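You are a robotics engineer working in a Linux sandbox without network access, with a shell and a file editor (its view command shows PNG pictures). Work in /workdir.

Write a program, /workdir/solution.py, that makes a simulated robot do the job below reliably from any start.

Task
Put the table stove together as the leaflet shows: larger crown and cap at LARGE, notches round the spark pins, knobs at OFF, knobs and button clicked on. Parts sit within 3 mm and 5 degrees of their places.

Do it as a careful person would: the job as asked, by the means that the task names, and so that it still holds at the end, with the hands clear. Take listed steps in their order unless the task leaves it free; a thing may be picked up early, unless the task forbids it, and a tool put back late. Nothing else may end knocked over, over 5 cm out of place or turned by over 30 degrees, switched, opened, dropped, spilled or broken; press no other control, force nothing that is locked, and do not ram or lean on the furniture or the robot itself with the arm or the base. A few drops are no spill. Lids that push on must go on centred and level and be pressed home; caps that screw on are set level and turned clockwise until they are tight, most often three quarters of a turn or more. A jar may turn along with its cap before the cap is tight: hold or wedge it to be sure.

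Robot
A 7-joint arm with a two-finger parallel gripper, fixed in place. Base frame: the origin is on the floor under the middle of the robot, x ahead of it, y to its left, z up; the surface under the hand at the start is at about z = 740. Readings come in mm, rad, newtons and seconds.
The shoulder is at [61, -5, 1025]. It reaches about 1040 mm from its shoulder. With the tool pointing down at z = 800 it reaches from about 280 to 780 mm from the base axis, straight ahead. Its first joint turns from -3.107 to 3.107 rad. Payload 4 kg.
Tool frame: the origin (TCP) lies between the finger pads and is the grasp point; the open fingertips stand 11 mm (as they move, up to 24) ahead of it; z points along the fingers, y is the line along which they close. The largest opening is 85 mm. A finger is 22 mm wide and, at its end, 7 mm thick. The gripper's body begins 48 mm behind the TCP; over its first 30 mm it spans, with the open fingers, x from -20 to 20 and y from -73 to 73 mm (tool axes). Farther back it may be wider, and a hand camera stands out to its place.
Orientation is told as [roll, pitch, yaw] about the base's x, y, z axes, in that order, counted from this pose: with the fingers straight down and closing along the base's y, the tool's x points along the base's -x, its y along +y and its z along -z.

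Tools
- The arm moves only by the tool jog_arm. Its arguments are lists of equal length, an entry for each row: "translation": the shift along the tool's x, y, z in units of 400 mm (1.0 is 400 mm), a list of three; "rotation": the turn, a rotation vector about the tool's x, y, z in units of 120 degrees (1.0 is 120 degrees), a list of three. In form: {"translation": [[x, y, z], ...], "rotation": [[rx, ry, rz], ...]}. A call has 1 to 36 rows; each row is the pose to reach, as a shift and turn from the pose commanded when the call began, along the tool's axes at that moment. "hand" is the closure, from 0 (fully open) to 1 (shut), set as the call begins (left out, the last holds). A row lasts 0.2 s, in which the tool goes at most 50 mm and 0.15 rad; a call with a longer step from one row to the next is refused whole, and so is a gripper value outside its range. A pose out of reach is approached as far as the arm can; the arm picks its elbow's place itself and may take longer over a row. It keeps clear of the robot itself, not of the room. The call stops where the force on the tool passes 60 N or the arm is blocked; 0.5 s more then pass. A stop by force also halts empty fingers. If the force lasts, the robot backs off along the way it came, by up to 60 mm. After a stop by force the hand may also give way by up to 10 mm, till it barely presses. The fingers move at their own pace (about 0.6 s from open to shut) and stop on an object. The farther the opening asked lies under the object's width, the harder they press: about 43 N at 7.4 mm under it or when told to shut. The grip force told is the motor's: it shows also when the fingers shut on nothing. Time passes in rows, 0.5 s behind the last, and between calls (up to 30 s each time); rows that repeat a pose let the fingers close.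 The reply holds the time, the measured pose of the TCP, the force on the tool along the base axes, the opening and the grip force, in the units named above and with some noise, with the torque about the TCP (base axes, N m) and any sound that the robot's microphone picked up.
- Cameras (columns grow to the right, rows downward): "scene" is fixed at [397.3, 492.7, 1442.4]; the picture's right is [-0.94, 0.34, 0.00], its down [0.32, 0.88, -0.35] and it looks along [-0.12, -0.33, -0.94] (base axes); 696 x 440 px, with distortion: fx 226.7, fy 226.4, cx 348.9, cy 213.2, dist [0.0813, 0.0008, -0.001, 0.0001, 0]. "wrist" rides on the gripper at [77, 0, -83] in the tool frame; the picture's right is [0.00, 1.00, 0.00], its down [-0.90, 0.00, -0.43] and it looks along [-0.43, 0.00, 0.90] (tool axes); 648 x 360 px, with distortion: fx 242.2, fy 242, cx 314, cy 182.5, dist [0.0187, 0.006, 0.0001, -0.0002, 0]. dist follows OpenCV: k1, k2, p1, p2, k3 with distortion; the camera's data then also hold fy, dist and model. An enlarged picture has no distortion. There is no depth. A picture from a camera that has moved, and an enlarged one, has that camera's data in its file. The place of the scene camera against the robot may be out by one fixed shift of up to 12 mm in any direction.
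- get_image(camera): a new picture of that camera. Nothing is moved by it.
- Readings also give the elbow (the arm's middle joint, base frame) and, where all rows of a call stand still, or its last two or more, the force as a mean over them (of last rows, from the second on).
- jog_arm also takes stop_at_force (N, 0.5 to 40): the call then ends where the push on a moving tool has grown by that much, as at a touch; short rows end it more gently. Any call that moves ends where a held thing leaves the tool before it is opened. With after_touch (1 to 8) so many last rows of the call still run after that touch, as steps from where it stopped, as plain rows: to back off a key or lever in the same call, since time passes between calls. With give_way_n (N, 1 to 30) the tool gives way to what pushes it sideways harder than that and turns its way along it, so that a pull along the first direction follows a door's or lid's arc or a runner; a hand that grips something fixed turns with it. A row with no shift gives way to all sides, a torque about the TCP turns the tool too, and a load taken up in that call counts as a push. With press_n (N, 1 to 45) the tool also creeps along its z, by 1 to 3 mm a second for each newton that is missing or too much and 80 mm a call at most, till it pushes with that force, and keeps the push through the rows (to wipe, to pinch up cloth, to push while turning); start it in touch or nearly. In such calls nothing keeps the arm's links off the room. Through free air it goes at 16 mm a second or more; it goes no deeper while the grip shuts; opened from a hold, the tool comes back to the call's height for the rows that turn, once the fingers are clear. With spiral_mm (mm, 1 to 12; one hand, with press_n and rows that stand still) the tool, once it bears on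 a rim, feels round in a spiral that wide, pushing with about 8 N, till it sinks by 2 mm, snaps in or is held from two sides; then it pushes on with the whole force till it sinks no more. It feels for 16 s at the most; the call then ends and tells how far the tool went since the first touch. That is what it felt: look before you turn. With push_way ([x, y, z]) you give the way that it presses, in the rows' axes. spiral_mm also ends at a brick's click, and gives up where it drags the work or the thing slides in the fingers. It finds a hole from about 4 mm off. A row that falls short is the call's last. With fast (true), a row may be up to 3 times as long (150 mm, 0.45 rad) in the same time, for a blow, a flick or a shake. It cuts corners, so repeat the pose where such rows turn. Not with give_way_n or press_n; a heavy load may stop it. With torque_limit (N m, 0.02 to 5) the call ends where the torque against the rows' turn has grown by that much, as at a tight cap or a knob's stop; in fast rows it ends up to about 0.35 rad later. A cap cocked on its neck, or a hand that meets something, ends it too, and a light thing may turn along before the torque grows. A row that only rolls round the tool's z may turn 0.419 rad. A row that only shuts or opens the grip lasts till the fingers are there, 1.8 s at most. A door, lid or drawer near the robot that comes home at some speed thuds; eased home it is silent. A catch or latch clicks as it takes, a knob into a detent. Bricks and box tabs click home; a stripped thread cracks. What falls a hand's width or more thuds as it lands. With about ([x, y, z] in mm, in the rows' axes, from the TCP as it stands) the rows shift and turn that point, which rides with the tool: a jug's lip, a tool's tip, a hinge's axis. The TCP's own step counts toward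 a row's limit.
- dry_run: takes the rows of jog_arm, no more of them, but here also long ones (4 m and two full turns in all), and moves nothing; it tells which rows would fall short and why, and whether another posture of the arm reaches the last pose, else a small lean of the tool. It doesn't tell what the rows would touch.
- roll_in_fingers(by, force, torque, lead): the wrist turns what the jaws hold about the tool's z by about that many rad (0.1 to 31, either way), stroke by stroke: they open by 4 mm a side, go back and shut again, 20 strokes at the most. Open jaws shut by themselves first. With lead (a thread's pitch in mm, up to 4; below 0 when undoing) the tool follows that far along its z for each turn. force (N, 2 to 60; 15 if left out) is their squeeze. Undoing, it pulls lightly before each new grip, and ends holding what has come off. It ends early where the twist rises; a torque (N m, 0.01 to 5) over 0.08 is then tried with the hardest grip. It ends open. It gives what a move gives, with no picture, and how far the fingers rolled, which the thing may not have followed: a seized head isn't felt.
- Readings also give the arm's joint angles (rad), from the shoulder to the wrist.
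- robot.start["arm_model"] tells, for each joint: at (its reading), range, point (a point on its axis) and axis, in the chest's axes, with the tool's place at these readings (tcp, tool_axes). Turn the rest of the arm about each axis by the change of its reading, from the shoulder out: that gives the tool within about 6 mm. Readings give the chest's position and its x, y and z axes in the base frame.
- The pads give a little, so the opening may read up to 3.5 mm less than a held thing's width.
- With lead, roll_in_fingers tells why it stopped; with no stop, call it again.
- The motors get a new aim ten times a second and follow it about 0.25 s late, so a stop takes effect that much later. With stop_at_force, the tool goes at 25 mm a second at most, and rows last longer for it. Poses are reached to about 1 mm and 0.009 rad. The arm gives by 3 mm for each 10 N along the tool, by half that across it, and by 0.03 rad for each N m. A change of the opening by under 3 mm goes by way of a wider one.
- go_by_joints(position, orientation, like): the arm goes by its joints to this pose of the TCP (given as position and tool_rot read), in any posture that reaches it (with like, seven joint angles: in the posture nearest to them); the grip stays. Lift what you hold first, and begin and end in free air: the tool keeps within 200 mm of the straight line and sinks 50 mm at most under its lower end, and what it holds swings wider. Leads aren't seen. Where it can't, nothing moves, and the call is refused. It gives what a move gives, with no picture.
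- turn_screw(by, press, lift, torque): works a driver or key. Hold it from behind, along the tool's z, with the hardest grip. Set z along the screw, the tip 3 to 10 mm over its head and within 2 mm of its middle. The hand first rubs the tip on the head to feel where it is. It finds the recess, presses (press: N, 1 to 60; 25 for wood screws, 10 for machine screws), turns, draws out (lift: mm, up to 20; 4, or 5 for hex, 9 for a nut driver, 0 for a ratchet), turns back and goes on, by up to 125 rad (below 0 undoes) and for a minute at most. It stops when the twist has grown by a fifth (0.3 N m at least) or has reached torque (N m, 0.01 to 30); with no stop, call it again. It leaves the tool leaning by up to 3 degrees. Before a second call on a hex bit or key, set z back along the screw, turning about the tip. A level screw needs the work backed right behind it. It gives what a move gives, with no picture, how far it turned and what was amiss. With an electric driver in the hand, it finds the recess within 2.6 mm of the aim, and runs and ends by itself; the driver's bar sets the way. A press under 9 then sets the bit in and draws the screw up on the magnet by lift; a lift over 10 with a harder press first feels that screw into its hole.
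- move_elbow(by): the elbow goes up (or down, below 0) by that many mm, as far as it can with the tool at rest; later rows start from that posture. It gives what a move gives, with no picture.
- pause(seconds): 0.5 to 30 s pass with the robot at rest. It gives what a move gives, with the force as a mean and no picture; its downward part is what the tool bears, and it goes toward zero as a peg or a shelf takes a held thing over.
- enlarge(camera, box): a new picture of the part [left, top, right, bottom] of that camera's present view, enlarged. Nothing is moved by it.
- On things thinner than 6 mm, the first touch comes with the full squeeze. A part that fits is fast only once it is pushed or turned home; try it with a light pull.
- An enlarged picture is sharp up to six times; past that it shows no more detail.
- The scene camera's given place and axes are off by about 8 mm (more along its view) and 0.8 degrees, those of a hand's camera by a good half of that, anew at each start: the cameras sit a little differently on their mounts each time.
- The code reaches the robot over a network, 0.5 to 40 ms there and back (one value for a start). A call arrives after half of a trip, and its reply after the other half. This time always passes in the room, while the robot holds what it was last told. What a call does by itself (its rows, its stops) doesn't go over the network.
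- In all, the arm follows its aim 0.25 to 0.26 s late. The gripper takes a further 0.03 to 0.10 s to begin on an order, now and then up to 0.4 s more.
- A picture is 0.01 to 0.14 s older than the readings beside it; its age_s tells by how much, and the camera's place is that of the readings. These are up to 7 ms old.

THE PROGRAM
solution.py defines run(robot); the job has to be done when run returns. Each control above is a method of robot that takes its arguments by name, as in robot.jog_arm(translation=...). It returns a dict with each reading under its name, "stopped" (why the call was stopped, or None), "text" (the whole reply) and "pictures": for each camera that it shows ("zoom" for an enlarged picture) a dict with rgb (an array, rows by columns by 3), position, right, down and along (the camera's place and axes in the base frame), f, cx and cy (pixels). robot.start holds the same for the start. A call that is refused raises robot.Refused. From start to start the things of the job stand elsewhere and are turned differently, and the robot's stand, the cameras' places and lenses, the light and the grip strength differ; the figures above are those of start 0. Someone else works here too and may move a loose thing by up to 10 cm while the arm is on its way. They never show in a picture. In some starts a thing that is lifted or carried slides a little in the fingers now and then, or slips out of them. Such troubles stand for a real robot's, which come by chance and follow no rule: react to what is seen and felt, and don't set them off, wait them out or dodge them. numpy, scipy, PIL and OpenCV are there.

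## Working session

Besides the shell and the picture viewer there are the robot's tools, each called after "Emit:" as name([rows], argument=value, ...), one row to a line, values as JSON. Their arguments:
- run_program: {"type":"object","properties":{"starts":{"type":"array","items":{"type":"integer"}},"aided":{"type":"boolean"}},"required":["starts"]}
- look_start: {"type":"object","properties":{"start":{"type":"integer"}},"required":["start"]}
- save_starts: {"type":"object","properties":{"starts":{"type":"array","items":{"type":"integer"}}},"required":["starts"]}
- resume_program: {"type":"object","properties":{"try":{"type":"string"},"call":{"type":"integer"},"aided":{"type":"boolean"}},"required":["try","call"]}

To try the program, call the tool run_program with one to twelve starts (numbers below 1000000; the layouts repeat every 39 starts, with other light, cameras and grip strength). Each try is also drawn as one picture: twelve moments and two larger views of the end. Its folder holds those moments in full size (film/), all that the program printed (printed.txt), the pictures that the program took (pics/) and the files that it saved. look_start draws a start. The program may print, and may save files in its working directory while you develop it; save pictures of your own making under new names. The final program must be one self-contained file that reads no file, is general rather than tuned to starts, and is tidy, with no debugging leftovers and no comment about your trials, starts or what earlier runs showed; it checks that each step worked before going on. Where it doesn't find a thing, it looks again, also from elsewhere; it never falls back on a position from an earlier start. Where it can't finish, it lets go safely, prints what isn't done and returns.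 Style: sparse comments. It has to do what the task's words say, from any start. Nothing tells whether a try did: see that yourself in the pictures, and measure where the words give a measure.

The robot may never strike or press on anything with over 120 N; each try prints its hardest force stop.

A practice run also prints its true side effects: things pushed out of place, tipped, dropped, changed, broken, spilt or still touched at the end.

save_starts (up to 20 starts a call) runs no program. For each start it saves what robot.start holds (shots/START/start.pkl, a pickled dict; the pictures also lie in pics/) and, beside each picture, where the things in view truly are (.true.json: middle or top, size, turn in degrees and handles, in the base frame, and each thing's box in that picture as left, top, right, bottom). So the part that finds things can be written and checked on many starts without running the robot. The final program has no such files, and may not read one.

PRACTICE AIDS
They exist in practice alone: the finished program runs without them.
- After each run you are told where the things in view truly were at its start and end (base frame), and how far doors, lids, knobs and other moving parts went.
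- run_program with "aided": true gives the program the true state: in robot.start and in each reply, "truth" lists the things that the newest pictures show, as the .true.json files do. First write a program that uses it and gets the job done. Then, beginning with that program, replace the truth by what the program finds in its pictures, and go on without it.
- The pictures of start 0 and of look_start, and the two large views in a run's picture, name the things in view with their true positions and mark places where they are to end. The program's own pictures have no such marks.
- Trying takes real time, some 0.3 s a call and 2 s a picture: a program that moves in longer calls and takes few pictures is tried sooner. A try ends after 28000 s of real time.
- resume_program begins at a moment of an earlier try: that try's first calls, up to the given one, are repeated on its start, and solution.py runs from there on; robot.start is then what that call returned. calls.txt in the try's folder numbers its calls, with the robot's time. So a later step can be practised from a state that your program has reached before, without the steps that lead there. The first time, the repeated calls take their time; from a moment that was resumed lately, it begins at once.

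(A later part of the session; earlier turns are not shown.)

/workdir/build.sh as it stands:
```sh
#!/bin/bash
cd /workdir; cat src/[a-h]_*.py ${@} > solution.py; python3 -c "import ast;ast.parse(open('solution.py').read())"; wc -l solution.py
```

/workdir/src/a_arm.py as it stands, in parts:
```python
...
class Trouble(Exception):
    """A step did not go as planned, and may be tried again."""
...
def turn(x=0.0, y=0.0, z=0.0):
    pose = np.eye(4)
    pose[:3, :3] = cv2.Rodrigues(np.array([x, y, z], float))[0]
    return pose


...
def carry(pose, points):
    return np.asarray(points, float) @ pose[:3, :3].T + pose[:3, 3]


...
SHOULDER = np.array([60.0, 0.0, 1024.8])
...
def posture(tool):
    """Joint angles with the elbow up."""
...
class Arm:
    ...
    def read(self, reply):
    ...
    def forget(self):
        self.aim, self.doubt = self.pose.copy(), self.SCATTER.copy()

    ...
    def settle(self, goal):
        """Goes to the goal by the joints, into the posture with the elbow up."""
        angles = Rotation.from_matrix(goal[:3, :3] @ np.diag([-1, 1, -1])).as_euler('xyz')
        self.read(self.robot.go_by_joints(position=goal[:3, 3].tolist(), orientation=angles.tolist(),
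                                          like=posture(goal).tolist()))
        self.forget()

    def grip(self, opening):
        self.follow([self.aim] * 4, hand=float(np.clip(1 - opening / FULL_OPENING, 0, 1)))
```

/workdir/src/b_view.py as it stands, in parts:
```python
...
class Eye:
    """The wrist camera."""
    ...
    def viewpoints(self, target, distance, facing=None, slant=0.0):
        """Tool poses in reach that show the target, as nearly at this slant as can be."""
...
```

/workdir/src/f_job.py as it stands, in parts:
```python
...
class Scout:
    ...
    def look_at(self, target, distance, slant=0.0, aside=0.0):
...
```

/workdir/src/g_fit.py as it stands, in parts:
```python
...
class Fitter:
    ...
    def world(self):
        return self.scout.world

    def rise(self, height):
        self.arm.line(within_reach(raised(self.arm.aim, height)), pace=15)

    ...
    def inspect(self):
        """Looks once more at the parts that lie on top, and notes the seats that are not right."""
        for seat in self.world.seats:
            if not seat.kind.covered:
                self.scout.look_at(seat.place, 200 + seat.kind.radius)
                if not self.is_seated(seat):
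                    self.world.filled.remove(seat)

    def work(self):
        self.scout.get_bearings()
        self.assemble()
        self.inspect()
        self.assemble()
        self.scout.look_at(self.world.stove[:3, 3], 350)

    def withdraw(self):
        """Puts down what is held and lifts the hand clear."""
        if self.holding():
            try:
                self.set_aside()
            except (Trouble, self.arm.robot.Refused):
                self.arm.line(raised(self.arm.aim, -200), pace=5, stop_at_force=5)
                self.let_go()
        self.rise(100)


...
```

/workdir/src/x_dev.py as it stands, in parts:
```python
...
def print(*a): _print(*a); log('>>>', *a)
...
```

```bash
cd /workdir; sed -n '432,456p' runs/028_start103/log.txt | cut -c1-170; echo; sed -n '28,48p' runs/028_start104/log.txt | cut -c1-170; grep -h "DROP .* from" runs/02*/log.txt | cut -c10-120
```

```text
  295 jog {'translation': 4} [ 301.2 -129.3  884.6] [ 0.03  0.19  0.61  2.3  -0.17  0.69  0.68] [-0.5 -1.3  0.4] 20.6 0.1 
seated knob
  297 jog {'translation': 11} [ 228.7 -343.8  856.6] [-0.52  0.43  0.78  2.19 -0.63  0.55  0.64] [ 0.2  0.6 -0.2] 20.6 0.1 
298 recognise<examine spark button score 1.00 sight 1.00 swell 0.0 [ 0.1 -0.1  0.3 -0.4 -0.8 -0.4] [ 257.  -399.4  743.1] lean 3.4 
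  299 jog {'translation': 4, 'hand': 0.6470588235294117} [ 228.6 -343.8  856.7] [-0.52  0.43  0.78  2.19 -0.63  0.55  0.64] [ 0.4 -0.3  0.5] 30.1 0.0 
  300 jog {'translation': 12} [ 262.  -399.5  819.9] [-0.79  0.68  0.48  1.77 -0.39  0.85  1.45] [-0.8 -0.3 -0.2] 29.5 0.1 
301 measure<approach spark button score 0.98 sight 1.00 swell -0.4 [-0.4 -0.5  1.  -2.8  0.8 -0. ] [ 256.6 -399.9  744.1] lean 2.4 
301 measure<approach spark button score 0.97 sight 1.00 swell -0.4 [-0. -0. -0. -0. -0. -0.] [ 256.6 -399.9  744.1] lean 2.4 
301 measure<approach spark button score 0.97 sight 1.00 swell -0.3 [-0.3  0.  -0.   0.   0.   0. ] [ 256.3 -399.9  743.3] lean 0.0 
  302 jog {'translation': 2} [ 261.3 -399.1  815.8] [-0.79  0.65  0.47  1.84 -0.41  0.74  1.48] [-1.   0.6 -0.9] 29.5 0.1 
  303 jog {'translation': 9, 'stop_at_force': 4} [ 260.6 -400.9  771.5] [-0.82  0.74  0.43  1.86 -0.48  0.64  1.54] [-0.2 -0.3  0.1] 29.5 0.1 
  304 jog {'translation': 4, 'hand': 0.9411764705882353} [ 260.6 -400.9  771.5] [-0.82  0.74  0.43  1.86 -0.48  0.64  1.54] [ 0.6 -0.9  0.4] 5.3 0.1 
305 pick<fill spark button score 0.00 sight 0.05 swell 0.0 [0. 0. 0. 0. 0. 0.] [ 257.5 -399.6  743.2] lean 0.2 
  306 jog {'translation': 4, 'hand': 0.6470588235294117} [ 260.6 -400.9  771.5] [-0.82  0.74  0.43  1.86 -0.48  0.64  1.54] [-0.3  0.  -0.8] 29.6 0.1 
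>>> Trying again: the spark button is not between the fingers.
  307 jog {'translation': 2} [ 261.5 -400.9  791.3] [-0.81  0.7   0.45  1.85 -0.46  0.69  1.52] [1.2 0.3 0.3] 29.6 0.1 
  308 jog {'translation': 13} [ 233.8 -346.   959.1] [-0.33  0.23  0.94  2.01 -0.28  0.84  0.3 ] [-0.5  0.5 -0.7] 29.6 0.1 
310 recognise<examine spark button score 1.00 sight 1.00 swell -0.3 [-0.  -0.1 -1.8 -0.2 -0.5  0.7] [ 272.9 -470.4  738.6] lean 12.5 
>>> search spark button level
  311 jog {'translation': 5} [ 248.  -415.1  853. ] [-0.65  0.56  0.71  1.96 -0.63  0.66  0.59] [0.3 0.1 0.3] 29.6 0.0 
  313 jog {'translation': 12} [ 267.  -469.2  867.8] [-0.72  0.8   0.56  1.38 -0.15  1.18  1.18] [-0.6 -0.4 -0.3] 29.6 0.1 
  315 jog {'translation': 19} [ 277.3 -465.7  885.9] [-0.82  0.88  0.9   1.34 -0.8   1.5  -0.38] [-0.1 -0.1 -0.2] 29.6 0.0 
  316 jog {'translation': 2} [ 276.4 -466.8  867.8] [-0.82  0.9   0.9   1.38 -0.84  1.45 -0.42] [ 0.2 -0.4 -0.1] 29.6 0.0 
317 stray3 spark button score 0.99 sight 1.00 swell -0.5 [-1.2  2.9  6.1 11.1  5.6 -0.4] [ 271.2 -466.4  743.9] lean 0.4 
  318 jog {'translation': 4, 'hand': 0.6470588235294117} [ 276.3 -466.8  867.9] [-0.82  0.9   0.9   1.38 -0.84  1.45 -0.42] [-1.1  0.3 -0.7] 29.6 0.2 

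42 recognise<examine large crown score 0.97 sight 1.00 swell 0.1 [ 0.   0.1  0.3  0.  -0.2 -0.2] [367.  762.2 739.6] lean 0.1 
  43 jog {'translation': 8} [ 58.6 546.8 908.6] [ 1.53  0.57 -0.06  1.55  0.04  0.84 -0.03] [0.3 0.3 0.1] 85.3 0.1 
44 recognise<examine drip pan score 1.00 sight 1.00 swell -0.1 [ 0.   0.  -0.  -0.2  0.3 -0.3] [ 59.1 609.1 744.6] lean 0.4 
  45 jog {'translation': 4, 'hand': 0.8} [ 58.7 546.9 908.5] [ 1.53  0.57 -0.06  1.55  0.04  0.84 -0.03] [0.4 0.2 0.4] 17.3 0.1 
  46 jog {'translation': 5} [  4.3 597.8 826.6] [ 1.76  0.89  0.01  1.21  0.21  1.05 -0.13] [-0.4 -0.3 -0.5] 17.3 0.1 
47 measure<approach drip pan score 0.91 sight 1.00 swell -0.1 [-0.5 -0.2 -0.1  0.1 -0.2 -0. ] [ 58.5 608.9 744.5] lean 0.3 
47 measure<approach drip pan score 0.84 sight 0.92 swell -0.3 [ 0. -0.  0. -0. -0.  0.] [ 58.5 608.9 744.5] lean 0.3 
47 measure<approach drip pan score 0.83 sight 0.92 swell -0.2 [ 0.1 -0.1  0.6  0.  -0.  -0. ] [ 58.7 608.8 744.2] lean 0.0 
  48 jog {'translation': 2} [  2.9 597.8 819.7] [ 1.76  0.9   0.01  1.21  0.21  1.05 -0.13] [0.  0.3 0.2] 17.3 0.0 
  49 jog {'translation': 9, 'stop_at_force': 4} [  1.5 599.  783.5] [ 1.77  0.96  0.01  1.22  0.22  0.98 -0.15] [-0.1  0.9  0.2] 17.3 0.1 stopped in row 9: the force on t
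>>> Trying again: something is in the way at the drip pan.
  50 jog {'translation': 2} [  2.  600.1 804.9] [ 1.76  0.93  0.    1.21  0.22  1.02 -0.14] [-0.1  0.3  0.1] 17.3 0.0 
  51 jog {'translation': 6} [  9.1 538.2 957.4] [ 1.59  0.5  -0.11  1.51  0.07  0.96 -0.06] [-1.   0.2  0. ] 17.3 0.0 
53 recognise<examine drip pan score 1.00 sight 1.00 swell -0.1 [ 0. -0.  0.  0.  0. -0.] [ 23.9 656.3 745.1] lean 0.2 
>>> search drip pan level
  55 jog {'translation': 4} [ 27.9 594.  908. ] [ 1.57  0.68 -0.09  1.36  0.07  0.94 -0.05] [-0.1 -0.5  0.5] 17.3 0.1 
56 recognise<examine drip pan score 1.00 sight 1.00 swell -0.1 [-0.  -0.   0.   0.1  0.1 -0.2] [ 23.7 656.6 744.7] lean 0.8 
  57 jog {'translation': 4, 'hand': 0.8} [ 27.7 593.7 908.2] [ 1.57  0.68 -0.09  1.36  0.07  0.94 -0.05] [-0.4 -0.7  0.2] 17.3 0.1 
  58 jog {'translation': 6} [-29.2 636.6 825.8] [ 1.79  0.96 -0.02  1.05  0.23  1.1   0.01] [ 0.1  0.1 -0.6] 17.3 0.1 
59 measure<approach drip pan score 0.86 sight 1.00 swell -0.1 [-0.5 -0.3 -0.  -0.2  0.1 -0. ] [ 23.1 656.4 744.7] lean 0.7 
59 measure<approach drip pan score 0.82 sight 0.92 swell -0.3 [-0. -0. -0. -0. -0. -0.] [ 23.1 656.3 744.7] lean 0.7 
 pan from [-338.  -54.   66.] to [-342.  -59.  -37.] tilt 7 rest 7
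e crown from [-111.   20.   43.] to [-111.   19.   18.] tilt 0 rest 8
e cap from [-273.   32.   62.] to [-261.   32.  -44.] tilt 6 rest 2
l cap from [280.  73.  65.] to [282.  71. -45.] tilt 0 rest 1
support from [-126.   29.   66.] to [-132.   32.   23.] tilt 0 rest 0
support from [371.  50.  66.] to [368.  33. -24.] tilt 2 rest 4
 from [-123. -103.   67.] to [-192.  -85.   12.] tilt 137 rest -0
 from [ 189. -119.   68.] to [ 184. -117.   12.] tilt 0 rest -0
k button from [ 77. -99.  65.] to [  55. -101.    7.] tilt 0 rest 1
 pan from [-402.  -90.   67.] to [-401.  -87.  -30.] tilt 16 rest 14
 pan from [111.  21.  34.] to [103.  21.  11.] tilt 4 rest 4
e crown from [-192.   95.   58.] to [-200.   85.   12.] tilt 11 rest 2
l crown from [224. 179.  55.] to [220. 180. -44.] tilt 6 rest 1
e cap from [-110.   20.   58.] to [-110.   21.   22.] tilt 12 rest 17
l cap from [108.  21.  61.] to [108.  23.  22.] tilt 0 rest 17
 pan from [311. -53.  64.] to [315. -60. -31.] tilt 13 rest 12
l crown from [110.  21.  43.] to [111.  21.  19.] tilt 0 rest 9
e cap from [-132.   16.   63.] to [-152.   14.   27.] tilt 33 rest 21
support from [-110.   20.   42.] to [-109.   21.   24.] tilt 0 rest 1
support from [114.  22.  65.] to [110.  21.  24.] tilt 0 rest 1
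 bezel from [-133. -106.   67.] to [-136. -103.    3.] tilt 0 rest 0
 from [-192. -104.   66.] to [-192. -105.   13.] tilt 0 rest 0
 from [ 110. -107.   38.] to [ 111. -106.   20.] tilt 0 rest 7
 pan from [-327.  -59.   67.] to [-324.  -64.  -35.] tilt 9 rest 9
 pan from [107.  21.  35.] to [111.  21.   8.] tilt 0 rest 1
e crown from [-109.   19.   41.] to [-110.   20.   19.] tilt 0 rest 9
l crown from [126.  36.  60.] to [121.  29.  27.] tilt 0 rest 17
e cap from [-268.   17.   63.] to [-260.   15.  -40.] tilt 16 rest 5
support from [-351.   45.   65.] to [-338.   55.  -23.] tilt 2 rest 4
 bezel from [ -98. -107.   65.] to [ -91. -109.   12.] tilt 26 rest 9
 from [-131. -110.   65.] to [-132. -111.   13.] tilt 0 rest 0
 from [ 227. -118.   65.] to [ 453. -112.  -34.] tilt 86 rest 4
k button from [144. -74.  64.] to [ 59. -93.   8.] tilt 0 rest 1
l crown from [241.  78.  57.] to [233.  77. -25.] tilt 63 rest 20
e cap from [-154.   20.   61.] to [-153.   18.   24.] tilt 26 rest 19
l cap from [234.  16.  63.] to [236.  14. -30.] tilt 116 rest 19
support from [-177.   29.   67.] to [-175.   29.   20.] tilt 13 rest -3
support from [284.  38.  66.] to [272.  66.  -2.] tilt 15 rest 26
 bezel from [-218.  -81.   67.] to [-210.  -86.    2.] tilt 0 rest -0
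 bezel from [155. -99.  65.] to [ 142. -100.    2.] tilt 0 rest -0
 from [-110. -107.   39.] to [-111. -106.   19.] tilt 0 rest 7
k button from [   0. -107.   37.] to [  -1. -106.   11.] tilt 0 rest 4
 pan from [110.  19.  33.] to [110.  20.   7.] tilt 0 rest 0
l cap from [114.  22.  61.] to [109.  20.  30.] tilt 0 rest 25
support from [-110.   22.   40.] to [-110.   21.   23.] tilt 0 rest 0
support from [321.  51.  68.] to [508.  84. -29.] tilt 1 rest -1
 bezel from [-109. -107.   34.] to [-110. -107.    2.] tilt 0 rest 0
 bezel from [176. -94.  66.] to [171. -95.   2.] tilt 0 rest 0
 from [-123. -154.   66.] to [-222. -154.  -39.] tilt 90 rest 4
k button from [   1. -105.   38.] to [   1. -108.   11.] tilt 0 rest 5
drip pan from [-440.  -72.   65.] to [-438.  -68.  -44.] tilt 0 call 57
drip pan from [109.  20.  33.] to [110.  18.   7.] tilt 0 call 102
small cap from [110.  20.  58.] to [111.  19.  30.] tilt 0 call 191
spark button from [145. -94.  66.] to [143. -98.   7.] tilt 0 call 344
small cap from [298.  30.  50.] to [293.  33. -45.] tilt 0 call 151
pan support from [288.  45.  68.] to [292.  40.  -2.] tilt 15 call 226
knob bezel from [-165. -100.   68.] to [-165.  -99.    2.] tilt 0 call 275
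spark button from [172. -85.  65.] to [168. -84.   7.] tilt 0 call 499
large cap from [-266.   -9.   62.] to [-293.  -35.  -45.] tilt 180 call 138
pan support from [411.  69.  66.] to [407.  70. -28.] tilt 0 call 265
knob bezel from [291. -72.  56.] to [274. -82. -43.] tilt 15 call 327
spark button from [ 242. -131.   67.] to [ 237. -130.  -48.] tilt 0 call 410
large crown from [-112.   20.   42.] to [-110.   20.   19.] tilt 0 call 103
small crown from [151.  50.  57.] to [147.  45.  22.] tilt 44 call 132
small cap from [119.  23.  63.] to [114.  23.  34.] tilt 6 call 267
knob bezel from [153. -93.  65.] to [148. -97.   3.] tilt 0 call 373
large cap from [-246.   12.   63.] to [-268.   11.  -41.] tilt 171 call 130
drip pan from [-110.   20.   57.] to [-111.   18.    8.] tilt 0 call 66
large crown from [-211.  124.   55.] to [-206.  175.  -44.] tilt 180 call 113
large crown from [-125.   35.   62.] to [-124.   40.   23.] tilt 42 call 120
small crown from [302. 107.  13.] to [302. 107. -41.] tilt 0 call 124
knob from [-114. -171.   65.] to [-114. -171.  -43.] tilt 0 call 270
knob from [ 133. -160.   66.] to [ -74. -166.  -39.] tilt 90 call 323
large cap from [-109.   20.   58.] to [-112.   19.   30.] tilt 0 call 139
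knob bezel from [ 128. -100.   68.] to [ 132. -103.    5.] tilt 8 call 246
knob from [-262. -109.   66.] to [-362. -111.  -39.] tilt 0 call 322
spark button from [   4. -108.   65.] to [  39. -125.    7.] tilt 180 call 409
```

```bash
cd /workdir; cat > t42.py <<'E'
from rp import *
e=Eye.__new__(Eye)
for distance, bearing in itertools.product((380, 460), (0.45, 0.0, 0.9, -0.5)):
    middle = SHOULDER * [1, 1, 0] + carry(turn(z=bearing), [470, 0, 794.6])
    print(distance,bearing,len(list(e.viewpoints(middle,distance))),end=' | ')
print()
for r in range(200,900,50): print(r,len(list(e.viewpoints(np.array([r,0,794.6]),380))),end=' | ')
E
python3 t42.py
python3 - <<'E'
p='/workdir/src/a_arm.py'; s=open(p).read()
old=s[s.index("        self.read(self.robot.go_by_joints("):s.index("    def grip(self, opening):")]
new='''        try:
            self.read(self.robot.go_by_joints(position=goal[:3, 3].tolist(), orientation=angles.tolist(),
                                              like=posture(goal).tolist()))
        except self.robot.Refused as refusal:
            raise Trouble(f'the arm finds no way: {refusal}') from refusal
        self.forget()

'''
s=s.replace(old,new); open(p,'w').write(s)
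p='/workdir/src/g_fit.py'; s=open(p).read()
old=s[s.index("    def work(self):"):s.index("    def withdraw(self):")]
new='''    def step_back(self):
        self.scout.look_at(self.world.stove[:3, 3], 350)

    def work(self):
        for stage in (self.scout.get_bearings, self.assemble, self.inspect, self.assemble, self.step_back):
            try:
                stage()
            except Trouble as trouble:
                print(f'Trying again: {trouble}.')
                self.rise(50)
                stage()

'''
s=s.replace(old,new)
s=s.replace('''        for seat in self.world.seats:
            if not seat.kind.covered:''','''        for seat in list(self.world.filled):
            if not seat.kind.covered:''')
open(p,'w').write(s)
E
./build.sh src/x_dev.py
```

```text
380 0.45 5 | 380 0.0 5 | 380 0.9 5 | 380 -0.5 5 | 460 0.45 3 | 460 0.0 3 | 460 0.9 3 | 460 -0.5 3 | 
200 4 | 250 5 | 300 5 | 350 5 | 400 5 | 450 5 | 500 5 | 550 5 | 600 5 | 650 6 | 700 7 | 750 7 | 800 6 | 850 5 | 1741 solution.py
```

Emit:
run_program(starts=[112,113,114,115,116,117,118,119,120,121,122,123])

```text
start 112: the program ran to its end; ended at 460 s after 310 calls; force stops 0; side effects: none; picture: runs/029_start112/film.png
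truly, at the start (base frame, mm): table stove middle [460.0, -20.0, 780.0], turned -90.0 degrees; drip pan middle [353.0, 466.0, 751.0], turned 150.0 degrees; large notched crown middle [693.0, 243.0, 750.0], turned 32.0 degrees; large flame cap middle [586.0, 258.0, 750.0], turned 121.0 degrees; square pan support middle [541.0, 427.0, 767.0], turned -90.0 degrees; knob bezel middle [405.0, 270.0, 753.0], turned -90.0 degrees; drip pan middle [371.0, -487.0, 751.0], turned -91.0 degrees; small notched crown middle [591.0, -289.0, 754.0], turned -31.0 degrees; small flame cap middle [506.0, -317.0, 750.0], turned -91.0 degrees; square pan support middle [546.0, -558.0, 766.0], turned 17.0 degrees; knob bezel middle [418.0, -308.0, 753.0], turned -91.0 degrees; pointer knob middle [420.0, 330.0, 756.0], turned 2.0 degrees; pointer knob middle [270.0, -320.0, 752.0], turned 141.0 degrees; spark button middle [273.0, -479.0, 747.0], turned -6.0 degrees; stove leaflet middle [738.0, -30.0, 873.0], turned -90.0 degrees
truly, at the end (base frame, mm): table stove middle [460.0, -20.0, 780.0], turned -90.0 degrees; drip pan middle [479.0, 90.0, 802.0], turned 128.0 degrees; large notched crown middle [480.0, 90.0, 813.0], turned 180.0 degrees; large flame cap middle [479.0, 90.0, 825.0], turned 130.0 degrees; square pan support middle [480.0, 89.0, 818.0], turned -90.0 degrees; knob bezel middle [354.0, 90.0, 797.0], turned -70.0 degrees; drip pan middle [480.0, -131.0, 802.0], turned -81.0 degrees; small notched crown middle [480.0, -129.0, 813.0], turned 180.0 degrees; small flame cap middle [481.0, -130.0, 825.0], turned -110.0 degrees; square pan support middle [480.0, -129.0, 818.0], turned 0.0 degrees; knob bezel middle [353.0, -131.0, 797.0], turned -111.0 degrees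; pointer knob middle [353.0, 90.0, 813.0], turned -90.0 degrees; pointer knob middle [353.0, -130.0, 813.0], turned -90.0 degrees; spark button middle [353.0, -20.0, 805.0], turned -5.0 degrees; stove leaflet middle [738.0, -30.0, 873.0], turned -90.0 degrees
The stove is put together.

start 113: the program ran to its end; ended at 544 s after 367 calls; force stops 0; side effects: none; picture: runs/029_start113/film.png
truly, at the start (base frame, mm): table stove middle [293.0, 411.0, 780.0], turned -46.0 degrees; drip pan middle [-77.0, 658.0, 751.0], turned 43.0 degrees; large notched crown middle [211.0, 726.0, 754.0], turned 44.0 degrees; large flame cap middle [134.0, 673.0, 750.0], turned 116.0 degrees; square pan support middle [45.0, 791.0, 767.0], turned -45.0 degrees; knob bezel middle [60.0, 583.0, 753.0], turned -45.0 degrees; drip pan middle [549.0, 23.0, 751.0], turned 11.0 degrees; small notched crown middle [588.0, 322.0, 754.0], turned 16.0 degrees; small flame cap middle [537.0, 231.0, 750.0], turned -45.0 degrees; square pan support middle [677.0, 158.0, 767.0], turned -45.0 degrees; knob bezel middle [470.0, 173.0, 753.0], turned -45.0 degrees; pointer knob middle [-23.0, 470.0, 752.0], turned -55.0 degrees; pointer knob middle [394.0, 130.0, 756.0], turned -141.0 degrees; spark button middle [382.0, 52.0, 747.0], turned -156.0 degrees; small burner tray middle [587.0, 141.0, 745.0], turned -45.0 degrees
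truly, at the end (base frame, mm): table stove middle [293.0, 412.0, 780.0], turned -46.0 degrees; drip pan middle [230.0, 505.0, 802.0], turned 80.0 degrees; large notched crown middle [230.0, 505.0, 813.0], turned -136.0 degrees; large flame cap middle [229.0, 504.0, 825.0], turned -169.0 degrees; square pan support middle [231.0, 504.0, 818.0], turned -46.0 degrees; knob bezel middle [139.0, 416.0, 797.0], turned 158.0 degrees; drip pan middle [384.0, 348.0, 802.0], turned 84.0 degrees; small notched crown middle [384.0, 348.0, 813.0], turned -136.0 degrees; small flame cap middle [383.0, 348.0, 825.0], turned -1.0 degrees; square pan support middle [384.0, 347.0, 818.0], turned -46.0 degrees; knob bezel middle [294.0, 258.0, 797.0], turned 0.0 degrees; pointer knob middle [139.0, 415.0, 813.0], turned -45.0 degrees; pointer knob middle [293.0, 258.0, 813.0], turned -45.0 degrees; spark button middle [216.0, 337.0, 805.0], turned -89.0 degrees
Trying again: the small crown slipped out of the fingers.
Trying again: the knob bezel does not sit right.
The stove is put together.

start 114: the program ran to its end; ended at 431 s after 312 calls; force stops 0; side effects: none; picture: runs/029_start114/film.png
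truly, at the start (base frame, mm): table stove middle [315.0, 440.0, 780.0], turned -45.0 degrees; drip pan middle [-63.0, 715.0, 751.0], turned -45.0 degrees; large notched crown middle [235.0, 780.0, 754.0], turned -31.0 degrees; large flame cap middle [153.0, 686.0, 750.0], turned -45.0 degrees; square pan support middle [81.0, 826.0, 767.0], turned -45.0 degrees; knob bezel middle [95.0, 619.0, 753.0], turned -45.0 degrees; drip pan middle [593.0, 53.0, 751.0], turned -46.0 degrees; small notched crown middle [659.0, 442.0, 750.0], turned -125.0 degrees; small flame cap middle [581.0, 264.0, 750.0], turned 68.0 degrees; square pan support middle [706.0, 195.0, 767.0], turned -46.0 degrees; knob bezel middle [499.0, 212.0, 753.0], turned -46.0 degrees; pointer knob middle [-24.0, 532.0, 752.0], turned 104.0 degrees; pointer knob middle [447.0, 146.0, 756.0], turned 45.0 degrees; spark button middle [555.0, 188.0, 751.0], turned -143.0 degrees
truly, at the end (base frame, mm): table stove middle [315.0, 440.0, 780.0], turned -45.0 degrees; drip pan middle [252.0, 533.0, 802.0], turned -3.0 degrees; large notched crown middle [251.0, 532.0, 813.0], turned -135.0 degrees; large flame cap middle [252.0, 533.0, 825.0], turned 29.0 degrees; square pan support middle [252.0, 531.0, 818.0], turned -45.0 degrees; knob bezel middle [161.0, 443.0, 797.0], turned 30.0 degrees; drip pan middle [407.0, 375.0, 802.0], turned 28.0 degrees; small notched crown middle [407.0, 375.0, 813.0], turned -135.0 degrees; small flame cap middle [407.0, 375.0, 825.0], turned 112.0 degrees; square pan support middle [406.0, 376.0, 818.0], turned -45.0 degrees; knob bezel middle [316.0, 286.0, 797.0], turned -1.0 degrees; pointer knob middle [161.0, 443.0, 813.0], turned -46.0 degrees; pointer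 knob middle [316.0, 286.0, 813.0], turned -46.0 degrees; spark button middle [239.0, 364.0, 805.0], turned -69.0 degrees
Trying again: the arm was stopped on its way: stopped in row 8: the held thing left the tool; the commanded pose is now the measured one.
The stove is put together.

start 115: the program ran to its end; ended at 365 s after 270 calls; force stops 0; side effects: none; picture: runs/029_start115/film.png
truly, at the start (base frame, mm): table stove middle [415.0, 30.0, 780.0], turned -89.0 degrees; drip pan middle [289.0, 513.0, 751.0], turned -14.0 degrees; large notched crown middle [530.0, 319.0, 754.0], turned 160.0 degrees; large flame cap middle [425.0, 328.0, 750.0], turned -89.0 degrees; square pan support middle [485.0, 542.0, 766.0], turned 82.0 degrees; knob bezel middle [338.0, 319.0, 753.0], turned -89.0 degrees; drip pan middle [311.0, -440.0, 751.0], turned -90.0 degrees; small notched crown middle [631.0, -255.0, 750.0], turned 151.0 degrees; small flame cap middle [443.0, -267.0, 750.0], turned -90.0 degrees; square pan support middle [498.0, -476.0, 766.0], turned -83.0 degrees; knob bezel middle [355.0, -260.0, 753.0], turned -90.0 degrees; pointer knob middle [226.0, 131.0, 752.0], turned -4.0 degrees; pointer knob middle [277.0, -277.0, 756.0], turned -142.0 degrees; spark button middle [339.0, -342.0, 751.0], turned -60.0 degrees; large burner tray middle [396.0, 425.0, 745.0], turned -89.0 degrees; stove leaflet middle [763.0, 25.0, 873.0], turned -80.0 degrees
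truly, at the end (base frame, mm): table stove middle [415.0, 30.0, 780.0], turned -89.0 degrees; drip pan middle [433.0, 141.0, 802.0], turned -33.0 degrees; large notched crown middle [433.0, 141.0, 813.0], turned -179.0 degrees; large flame cap middle [433.0, 140.0, 825.0], turned -71.0 degrees; square pan support middle [433.0, 141.0, 818.0], turned 1.0 degrees; knob bezel middle [311.0, -82.0, 797.0], turned -108.0 degrees; drip pan middle [437.0, -79.0, 802.0], turned -69.0 degrees; small notched crown middle [438.0, -79.0, 813.0], turned -179.0 degrees; small flame cap middle [439.0, -79.0, 825.0], turned -99.0 degrees; square pan support middle [438.0, -79.0, 818.0], turned -89.0 degrees; knob bezel middle [306.0, 138.0, 797.0], turned -59.0 degrees; pointer knob middle [244.0, 82.0, 752.0], turned -8.0 degrees; pointer knob middle [277.0, -277.0, 756.0], turned -142.0 degrees; spark button middle [339.0, -342.0, 751.0], turned -60.0 degrees; large burner tray middle [396.0, 425.0, 745.0], turned -89.0 degrees
Trying again: the knob is not between the fingers.
Trying again: the knob cannot be gripped where it lies.
Trying again: the knob cannot be gripped where it lies.
Trying again: the knob cannot be gripped where it lies.
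Trying again: the knob cannot be gripped where it lies.
Trying again: the knob cannot be gripped where it lies.
Trying again: the knob cannot be gripped where it lies.
Trying again: the knob cannot be gripped where it lies.
Stopped: the knob could not be seated. Not in place: knob, knob, spark button.

start 116: the program ran to its end; ended at 413 s after 292 calls; force stops 0; side effects: none; picture: runs/029_start116/film.png
truly, at the start (base frame, mm): table stove middle [443.0, -24.0, 780.0], turned -90.0 degrees; drip pan middle [361.0, 374.0, 751.0], turned -164.0 degrees; large notched crown middle [585.0, 277.0, 754.0], turned 145.0 degrees; large flame cap middle [493.0, 277.0, 750.0], turned -90.0 degrees; square pan support middle [541.0, 427.0, 767.0], turned -90.0 degrees; knob bezel middle [405.0, 270.0, 753.0], turned -90.0 degrees; drip pan middle [361.0, -490.0, 751.0], turned -90.0 degrees; small notched crown middle [600.0, -301.0, 754.0], turned -71.0 degrees; small flame cap middle [493.0, -317.0, 750.0], turned -90.0 degrees; square pan support middle [541.0, -467.0, 767.0], turned -90.0 degrees; knob bezel middle [405.0, -310.0, 753.0], turned -90.0 degrees; pointer knob middle [267.0, 88.0, 752.0], turned -8.0 degrees; pointer knob middle [337.0, -310.0, 756.0], turned -60.0 degrees; spark button middle [347.0, -359.0, 751.0], turned -135.0 degrees; small burner tray middle [465.0, -415.0, 745.0], turned -90.0 degrees
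truly, at the end (base frame, mm): table stove middle [443.0, -24.0, 780.0], turned -90.0 degrees; drip pan middle [463.0, 87.0, 802.0], turned -112.0 degrees; large notched crown middle [462.0, 87.0, 813.0], turned 180.0 degrees; large flame cap middle [462.0, 87.0, 825.0], turned -78.0 degrees; square pan support middle [463.0, 87.0, 818.0], turned -90.0 degrees; knob bezel middle [335.0, 86.0, 797.0], turned -70.0 degrees; drip pan middle [463.0, -133.0, 802.0], turned -79.0 degrees; small notched crown middle [463.0, -133.0, 813.0], turned -180.0 degrees; small flame cap middle [464.0, -134.0, 825.0], turned -110.0 degrees; square pan support middle [463.0, -133.0, 818.0], turned -90.0 degrees; knob bezel middle [336.0, -134.0, 797.0], turned -120.0 degrees; pointer knob middle [336.0, 86.0, 813.0], turned -90.0 degrees; pointer knob middle [336.0, -134.0, 813.0], turned -90.0 degrees; spark button middle [336.0, -24.0, 805.0], turned -145.0 degrees; stove leaflet middle [804.0, 1.0, 873.0], turned -80.0 degrees
The stove is put together.

start 117: the program ran to its end; ended at 434 s after 313 calls; force stops 0; side effects: none; picture: runs/029_start117/film.png
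truly, at the start (base frame, mm): table stove middle [445.0, 84.0, 780.0], turned -89.0 degrees; drip pan middle [361.0, 550.0, 751.0], turned -90.0 degrees; large notched crown middle [698.0, 349.0, 750.0], turned -27.0 degrees; large flame cap middle [493.0, 377.0, 750.0], turned -90.0 degrees; square pan support middle [541.0, 527.0, 767.0], turned -90.0 degrees; knob bezel middle [405.0, 370.0, 753.0], turned -90.0 degrees; drip pan middle [352.0, -405.0, 751.0], turned 39.0 degrees; small notched crown middle [673.0, -226.0, 750.0], turned 169.0 degrees; small flame cap middle [539.0, -224.0, 750.0], turned -122.0 degrees; square pan support middle [540.0, -364.0, 767.0], turned -89.0 degrees; knob bezel middle [403.0, -208.0, 753.0], turned -89.0 degrees; pointer knob middle [410.0, 433.0, 756.0], turned -148.0 degrees; pointer knob middle [344.0, -210.0, 756.0], turned 75.0 degrees; spark button middle [414.0, -276.0, 751.0], turned 110.0 degrees; large burner tray middle [465.0, 475.0, 745.0], turned -90.0 degrees
truly, at the end (base frame, mm): table stove middle [445.0, 84.0, 780.0], turned -89.0 degrees; drip pan middle [463.0, 193.0, 802.0], turned -100.0 degrees; large notched crown middle [464.0, 193.0, 813.0], turned -180.0 degrees; large flame cap middle [464.0, 192.0, 825.0], turned -69.0 degrees; square pan support middle [464.0, 194.0, 818.0], turned -89.0 degrees; knob bezel middle [336.0, 192.0, 797.0], turned -59.0 degrees; drip pan middle [466.0, -27.0, 802.0], turned 70.0 degrees; small notched crown middle [466.0, -27.0, 813.0], turned -179.0 degrees; small flame cap middle [465.0, -27.0, 825.0], turned -121.0 degrees; square pan support middle [467.0, -26.0, 818.0], turned -89.0 degrees; knob bezel middle [339.0, -28.0, 797.0], turned -97.0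 degrees; pointer knob middle [337.0, 192.0, 813.0], turned -89.0 degrees; pointer knob middle [340.0, -28.0, 813.0], turned -89.0 degrees; spark button middle [338.0, 82.0, 805.0], turned 128.0 degrees; stove leaflet middle [774.0, 68.0, 873.0], turned -85.0 degrees
Trying again: the drip pan is not between the fingers.
The stove is put together.

start 118: the program ran to its end; ended at 422 s after 298 calls; force stops 0; side effects: none; picture: runs/029_start118/film.png
truly, at the start (base frame, mm): table stove middle [478.0, 81.0, 780.0], turned -90.0 degrees; drip pan middle [361.0, 550.0, 751.0], turned -90.0 degrees; large notched crown middle [620.0, 362.0, 754.0], turned -165.0 degrees; large flame cap middle [493.0, 377.0, 750.0], turned -90.0 degrees; square pan support middle [541.0, 527.0, 767.0], turned -90.0 degrees; knob bezel middle [405.0, 370.0, 753.0], turned -90.0 degrees; drip pan middle [349.0, -394.0, 751.0], turned -150.0 degrees; small notched crown middle [668.0, -224.0, 750.0], turned 8.0 degrees; small flame cap middle [490.0, -194.0, 750.0], turned 142.0 degrees; square pan support middle [553.0, -443.0, 766.0], turned -178.0 degrees; knob bezel middle [405.0, -210.0, 753.0], turned -90.0 degrees; pointer knob middle [333.0, 415.0, 756.0], turned 65.0 degrees; pointer knob middle [324.0, -207.0, 756.0], turned 19.0 degrees; spark button middle [311.0, -278.0, 751.0], turned -164.0 degrees; large burner tray middle [465.0, 475.0, 745.0], turned -90.0 degrees; stove leaflet middle [736.0, 99.0, 873.0], turned -89.0 degrees
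truly, at the end (base frame, mm): table stove middle [478.0, 81.0, 780.0], turned -90.0 degrees; drip pan middle [497.0, 192.0, 802.0], turned -90.0 degrees; large notched crown middle [497.0, 191.0, 813.0], turned -180.0 degrees; large flame cap middle [497.0, 192.0, 825.0], turned -69.0 degrees; square pan support middle [497.0, 191.0, 818.0], turned -90.0 degrees; knob bezel middle [370.0, 190.0, 797.0], turned -60.0 degrees; drip pan middle [497.0, -29.0, 802.0], turned -120.0 degrees; small notched crown middle [499.0, -28.0, 813.0], turned -178.0 degrees; small flame cap middle [499.0, -27.0, 825.0], turned 143.0 degrees; square pan support middle [500.0, -29.0, 818.0], turned -180.0 degrees; knob bezel middle [371.0, -30.0, 797.0], turned -100.0 degrees; pointer knob middle [370.0, 191.0, 813.0], turned -90.0 degrees; pointer knob middle [371.0, -29.0, 813.0], turned -89.0 degrees; spark button middle [371.0, 81.0, 805.0], turned -153.0 degrees; stove leaflet middle [736.0, 99.0, 873.0], turned -89.0 degrees
The stove is put together.

start 119: the program ran to its end; ended at 417 s after 293 calls; force stops 0; side effects: none; picture: runs/029_start119/film.png
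truly, at the start (base frame, mm): table stove middle [460.0, 30.0, 780.0], turned -90.0 degrees; drip pan middle [373.0, 509.0, 751.0], turned -178.0 degrees; large notched crown middle [585.0, 327.0, 754.0], turned 145.0 degrees; large flame cap middle [493.0, 327.0, 750.0], turned -90.0 degrees; square pan support middle [541.0, 477.0, 767.0], turned -90.0 degrees; knob bezel middle [405.0, 320.0, 753.0], turned -90.0 degrees; drip pan middle [361.0, -440.0, 751.0], turned -90.0 degrees; small notched crown middle [590.0, -236.0, 754.0], turned 28.0 degrees; small flame cap middle [493.0, -267.0, 750.0], turned -90.0 degrees; square pan support middle [541.0, -417.0, 767.0], turned -90.0 degrees; knob bezel middle [405.0, -260.0, 753.0], turned -90.0 degrees; pointer knob middle [346.0, 383.0, 756.0], turned 61.0 degrees; pointer knob middle [328.0, -276.0, 756.0], turned -50.0 degrees; spark button middle [412.0, -348.0, 751.0], turned 157.0 degrees; small burner tray middle [465.0, -365.0, 745.0], turned -90.0 degrees; stove leaflet middle [807.0, -41.0, 873.0], turned -92.0 degrees
truly, at the end (base frame, mm): table stove middle [460.0, 30.0, 780.0], turned -90.0 degrees; drip pan middle [480.0, 141.0, 802.0], turned -130.0 degrees; large notched crown middle [480.0, 140.0, 813.0], turned -180.0 degrees; large flame cap middle [479.0, 141.0, 825.0], turned -69.0 degrees; square pan support middle [480.0, 140.0, 818.0], turned -90.0 degrees; knob bezel middle [352.0, 140.0, 797.0], turned -60.0 degrees; drip pan middle [480.0, -81.0, 802.0], turned -69.0 degrees; small notched crown middle [479.0, -80.0, 813.0], turned -180.0 degrees; small flame cap middle [479.0, -80.0, 825.0], turned -100.0 degrees; square pan support middle [480.0, -80.0, 818.0], turned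 -90.0 degrees; knob bezel middle [353.0, -80.0, 797.0], turned -110.0 degrees; pointer knob middle [353.0, 140.0, 813.0], turned -90.0 degrees; pointer knob middle [353.0, -80.0, 813.0], turned -90.0 degrees; spark button middle [353.0, 30.0, 805.0], turned 168.0 degrees; stove leaflet middle [807.0, -41.0, 873.0], turned -92.0 degrees
The stove is put together.

start 120: the program ran to its end; ended at 798 s after 479 calls; force stops 0; side effects: none; picture: runs/029_start120/film.png
truly, at the start (base frame, mm): table stove middle [460.0, -21.0, 780.0], turned -91.0 degrees; drip pan middle [361.0, 450.0, 751.0], turned -90.0 degrees; large notched crown middle [722.0, 277.0, 750.0], turned -146.0 degrees; large flame cap middle [477.0, 258.0, 750.0], turned -164.0 degrees; square pan support middle [552.0, 507.0, 766.0], turned -103.0 degrees; knob bezel middle [405.0, 270.0, 753.0], turned -90.0 degrees; drip pan middle [361.0, -490.0, 751.0], turned -90.0 degrees; small notched crown middle [577.0, -289.0, 754.0], turned 10.0 degrees; small flame cap middle [493.0, -317.0, 750.0], turned -90.0 degrees; square pan support middle [541.0, -515.0, 766.0], turned -74.0 degrees; knob bezel middle [405.0, -310.0, 753.0], turned -90.0 degrees; pointer knob middle [420.0, 330.0, 756.0], turned -120.0 degrees; pointer knob middle [342.0, -321.0, 756.0], turned -116.0 degrees; spark button middle [418.0, -354.0, 751.0], turned 156.0 degrees; small burner tray middle [465.0, -415.0, 745.0], turned -90.0 degrees; stove leaflet middle [779.0, -116.0, 873.0], turned -88.0 degrees
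truly, at the end (base frame, mm): table stove middle [460.0, -21.0, 780.0], turned -91.0 degrees; drip pan middle [483.0, 89.0, 802.0], turned -112.0 degrees; large notched crown middle [483.0, 88.0, 813.0], turned 178.0 degrees; large flame cap middle [483.0, 88.0, 825.0], turned -154.0 degrees; square pan support middle [484.0, 89.0, 818.0], turned 179.0 degrees; knob bezel middle [356.0, 92.0, 797.0], turned -71.0 degrees; drip pan middle [478.0, -131.0, 802.0], turned -80.0 degrees; small notched crown middle [478.0, -131.0, 813.0], turned 178.0 degrees; small flame cap middle [478.0, -132.0, 825.0], turned -112.0 degrees; square pan support middle [478.0, -132.0, 818.0], turned -91.0 degrees; knob bezel middle [350.0, -129.0, 797.0], turned -112.0 degrees; pointer knob middle [356.0, 92.0, 813.0], turned -91.0 degrees; spark button middle [418.0, -354.0, 751.0], turned 156.0 degrees; stove leaflet middle [779.0, -116.0, 873.0], turned -88.0 degrees
Trying again: the small crown slipped out of the fingers.
Trying again: the arm was stopped on its way: stopped in row 8: the held thing left the tool; the commanded pose is now the measured one.
Stopped: no knob was found. Not in place: knob, spark button.

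start 121: the program ran to its end; ended at 409 s after 289 calls; force stops 0; side effects: none; picture: runs/029_start121/film.png
truly, at the start (base frame, mm): table stove middle [410.0, 80.0, 780.0], turned -90.0 degrees; drip pan middle [304.0, 475.0, 751.0], turned 91.0 degrees; large notched crown middle [636.0, 385.0, 750.0], turned 154.0 degrees; large flame cap middle [443.0, 377.0, 750.0], turned -90.0 degrees; square pan support middle [491.0, 527.0, 767.0], turned -90.0 degrees; knob bezel middle [355.0, 370.0, 753.0], turned -90.0 degrees; drip pan middle [311.0, -390.0, 751.0], turned -90.0 degrees; small notched crown middle [626.0, -177.0, 750.0], turned -34.0 degrees; small flame cap middle [447.0, -194.0, 750.0], turned 138.0 degrees; square pan support middle [491.0, -367.0, 767.0], turned -90.0 degrees; knob bezel middle [355.0, -210.0, 753.0], turned -90.0 degrees; pointer knob middle [293.0, 378.0, 756.0], turned -67.0 degrees; pointer knob middle [299.0, -219.0, 756.0], turned 118.0 degrees; spark button middle [380.0, -297.0, 751.0], turned -137.0 degrees; stove leaflet middle [760.0, 110.0, 873.0], turned -86.0 degrees
truly, at the end (base frame, mm): table stove middle [410.0, 80.0, 780.0], turned -90.0 degrees; drip pan middle [430.0, 190.0, 802.0], turned 82.0 degrees; large notched crown middle [430.0, 190.0, 813.0], turned -180.0 degrees; large flame cap middle [431.0, 190.0, 825.0], turned -61.0 degrees; square pan support middle [430.0, 190.0, 818.0], turned 180.0 degrees; knob bezel middle [303.0, 190.0, 797.0], turned -50.0 degrees; drip pan middle [430.0, -29.0, 802.0], turned -61.0 degrees; small notched crown middle [429.0, -30.0, 813.0], turned 180.0 degrees; small flame cap middle [429.0, -30.0, 825.0], turned 136.0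 degrees; square pan support middle [430.0, -29.0, 818.0], turned -90.0 degrees; knob bezel middle [303.0, -31.0, 797.0], turned -100.0 degrees; pointer knob middle [303.0, 190.0, 813.0], turned -90.0 degrees; pointer knob middle [303.0, -30.0, 813.0], turned -91.0 degrees; spark button middle [303.0, 80.0, 805.0], turned -114.0 degrees; stove leaflet middle [760.0, 110.0, 873.0], turned -86.0 degrees
The stove is put together.

start 122: the program ran to its end; ended at 436 s after 300 calls; force stops 0; side effects: none; picture: runs/029_start122/film.png
truly, at the start (base frame, mm): table stove middle [465.0, 28.0, 780.0], turned -92.0 degrees; drip pan middle [369.0, 512.0, 751.0], turned -17.0 degrees; large notched crown middle [711.0, 348.0, 750.0], turned -96.0 degrees; large flame cap middle [493.0, 327.0, 750.0], turned -90.0 degrees; square pan support middle [541.0, 477.0, 767.0], turned -90.0 degrees; knob bezel middle [405.0, 320.0, 753.0], turned -90.0 degrees; drip pan middle [361.0, -440.0, 751.0], turned -90.0 degrees; small notched crown middle [680.0, -254.0, 750.0], turned 173.0 degrees; small flame cap middle [508.0, -247.0, 750.0], turned 163.0 degrees; square pan support middle [547.0, -408.0, 767.0], turned 92.0 degrees; knob bezel middle [405.0, -260.0, 753.0], turned -90.0 degrees; pointer knob middle [351.0, 393.0, 756.0], turned -21.0 degrees; pointer knob middle [331.0, -241.0, 756.0], turned 42.0 degrees; spark button middle [433.0, -348.0, 751.0], turned 50.0 degrees; small burner tray middle [465.0, -365.0, 745.0], turned -90.0 degrees
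truly, at the end (base frame, mm): table stove middle [465.0, 28.0, 780.0], turned -92.0 degrees; drip pan middle [488.0, 137.0, 802.0], turned -29.0 degrees; large notched crown middle [489.0, 137.0, 813.0], turned 178.0 degrees; large flame cap middle [490.0, 137.0, 825.0], turned -72.0 degrees; square pan support middle [488.0, 137.0, 818.0], turned -92.0 degrees; knob bezel middle [362.0, 142.0, 797.0], turned -62.0 degrees; drip pan middle [481.0, -82.0, 802.0], turned -72.0 degrees; small notched crown middle [481.0, -82.0, 813.0], turned 178.0 degrees; small flame cap middle [481.0, -81.0, 825.0], turned 151.0 degrees; square pan support middle [483.0, -83.0, 818.0], turned 88.0 degrees; knob bezel middle [354.0, -78.0, 797.0], turned -85.0 degrees; pointer knob middle [361.0, 142.0, 813.0], turned -92.0 degrees; pointer knob middle [354.0, -78.0, 813.0], turned -91.0 degrees; spark button middle [358.0, 32.0, 805.0], turned 58.0 degrees; stove leaflet middle [793.0, 12.0, 873.0], turned -98.0 degrees
The stove is put together.

start 123: the program ran to its end; ended at 456 s after 328 calls; force stops 0; side effects: none; picture: runs/029_start123/film.png
truly, at the start (base frame, mm): table stove middle [410.0, 382.0, 780.0], turned -45.0 degrees; drip pan middle [8.0, 644.0, 751.0], turned -45.0 degrees; large notched crown middle [350.0, 766.0, 750.0], turned 15.0 degrees; large flame cap middle [172.0, 643.0, 750.0], turned -155.0 degrees; square pan support middle [99.0, 821.0, 766.0], turned -34.0 degrees; knob bezel middle [166.0, 548.0, 753.0], turned -45.0 degrees; drip pan middle [672.0, -21.0, 751.0], turned -45.0 degrees; small notched crown middle [771.0, 335.0, 750.0], turned -44.0 degrees; small flame cap middle [680.0, 242.0, 750.0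], turned 124.0 degrees; square pan support middle [783.0, 123.0, 767.0], turned -45.0 degrees; knob bezel middle [576.0, 138.0, 753.0], turned -45.0 degrees; pointer knob middle [76.0, 530.0, 756.0], turned -133.0 degrees; pointer knob middle [528.0, 90.0, 756.0], turned -15.0 degrees; spark button middle [569.0, 51.0, 751.0], turned 84.0 degrees; small burner tray middle [693.0, 106.0, 745.0], turned -45.0 degrees
truly, at the end (base frame, mm): table stove middle [410.0, 382.0, 780.0], turned -45.0 degrees; drip pan middle [346.0, 474.0, 802.0], turned -11.0 degrees; large notched crown middle [346.0, 473.0, 813.0], turned -135.0 degrees; large flame cap middle [347.0, 473.0, 825.0], turned -97.0 degrees; square pan support middle [347.0, 474.0, 818.0], turned -45.0 degrees; knob bezel middle [257.0, 385.0, 797.0], turned 20.0 degrees; drip pan middle [503.0, 318.0, 802.0], turned 12.0 degrees; small notched crown middle [501.0, 318.0, 813.0], turned -135.0 degrees; small flame cap middle [502.0, 317.0, 825.0], turned 159.0 degrees; square pan support middle [503.0, 318.0, 818.0], turned -45.0 degrees; knob bezel middle [412.0, 228.0, 797.0], turned -16.0 degrees; pointer knob middle [257.0, 384.0, 813.0], turned -45.0 degrees; pointer knob middle [412.0, 228.0, 813.0], turned -45.0 degrees; spark button middle [334.0, 306.0, 805.0], turned 130.0 degrees
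Trying again: the pan support slipped out of the fingers.
The stove is put together.
```

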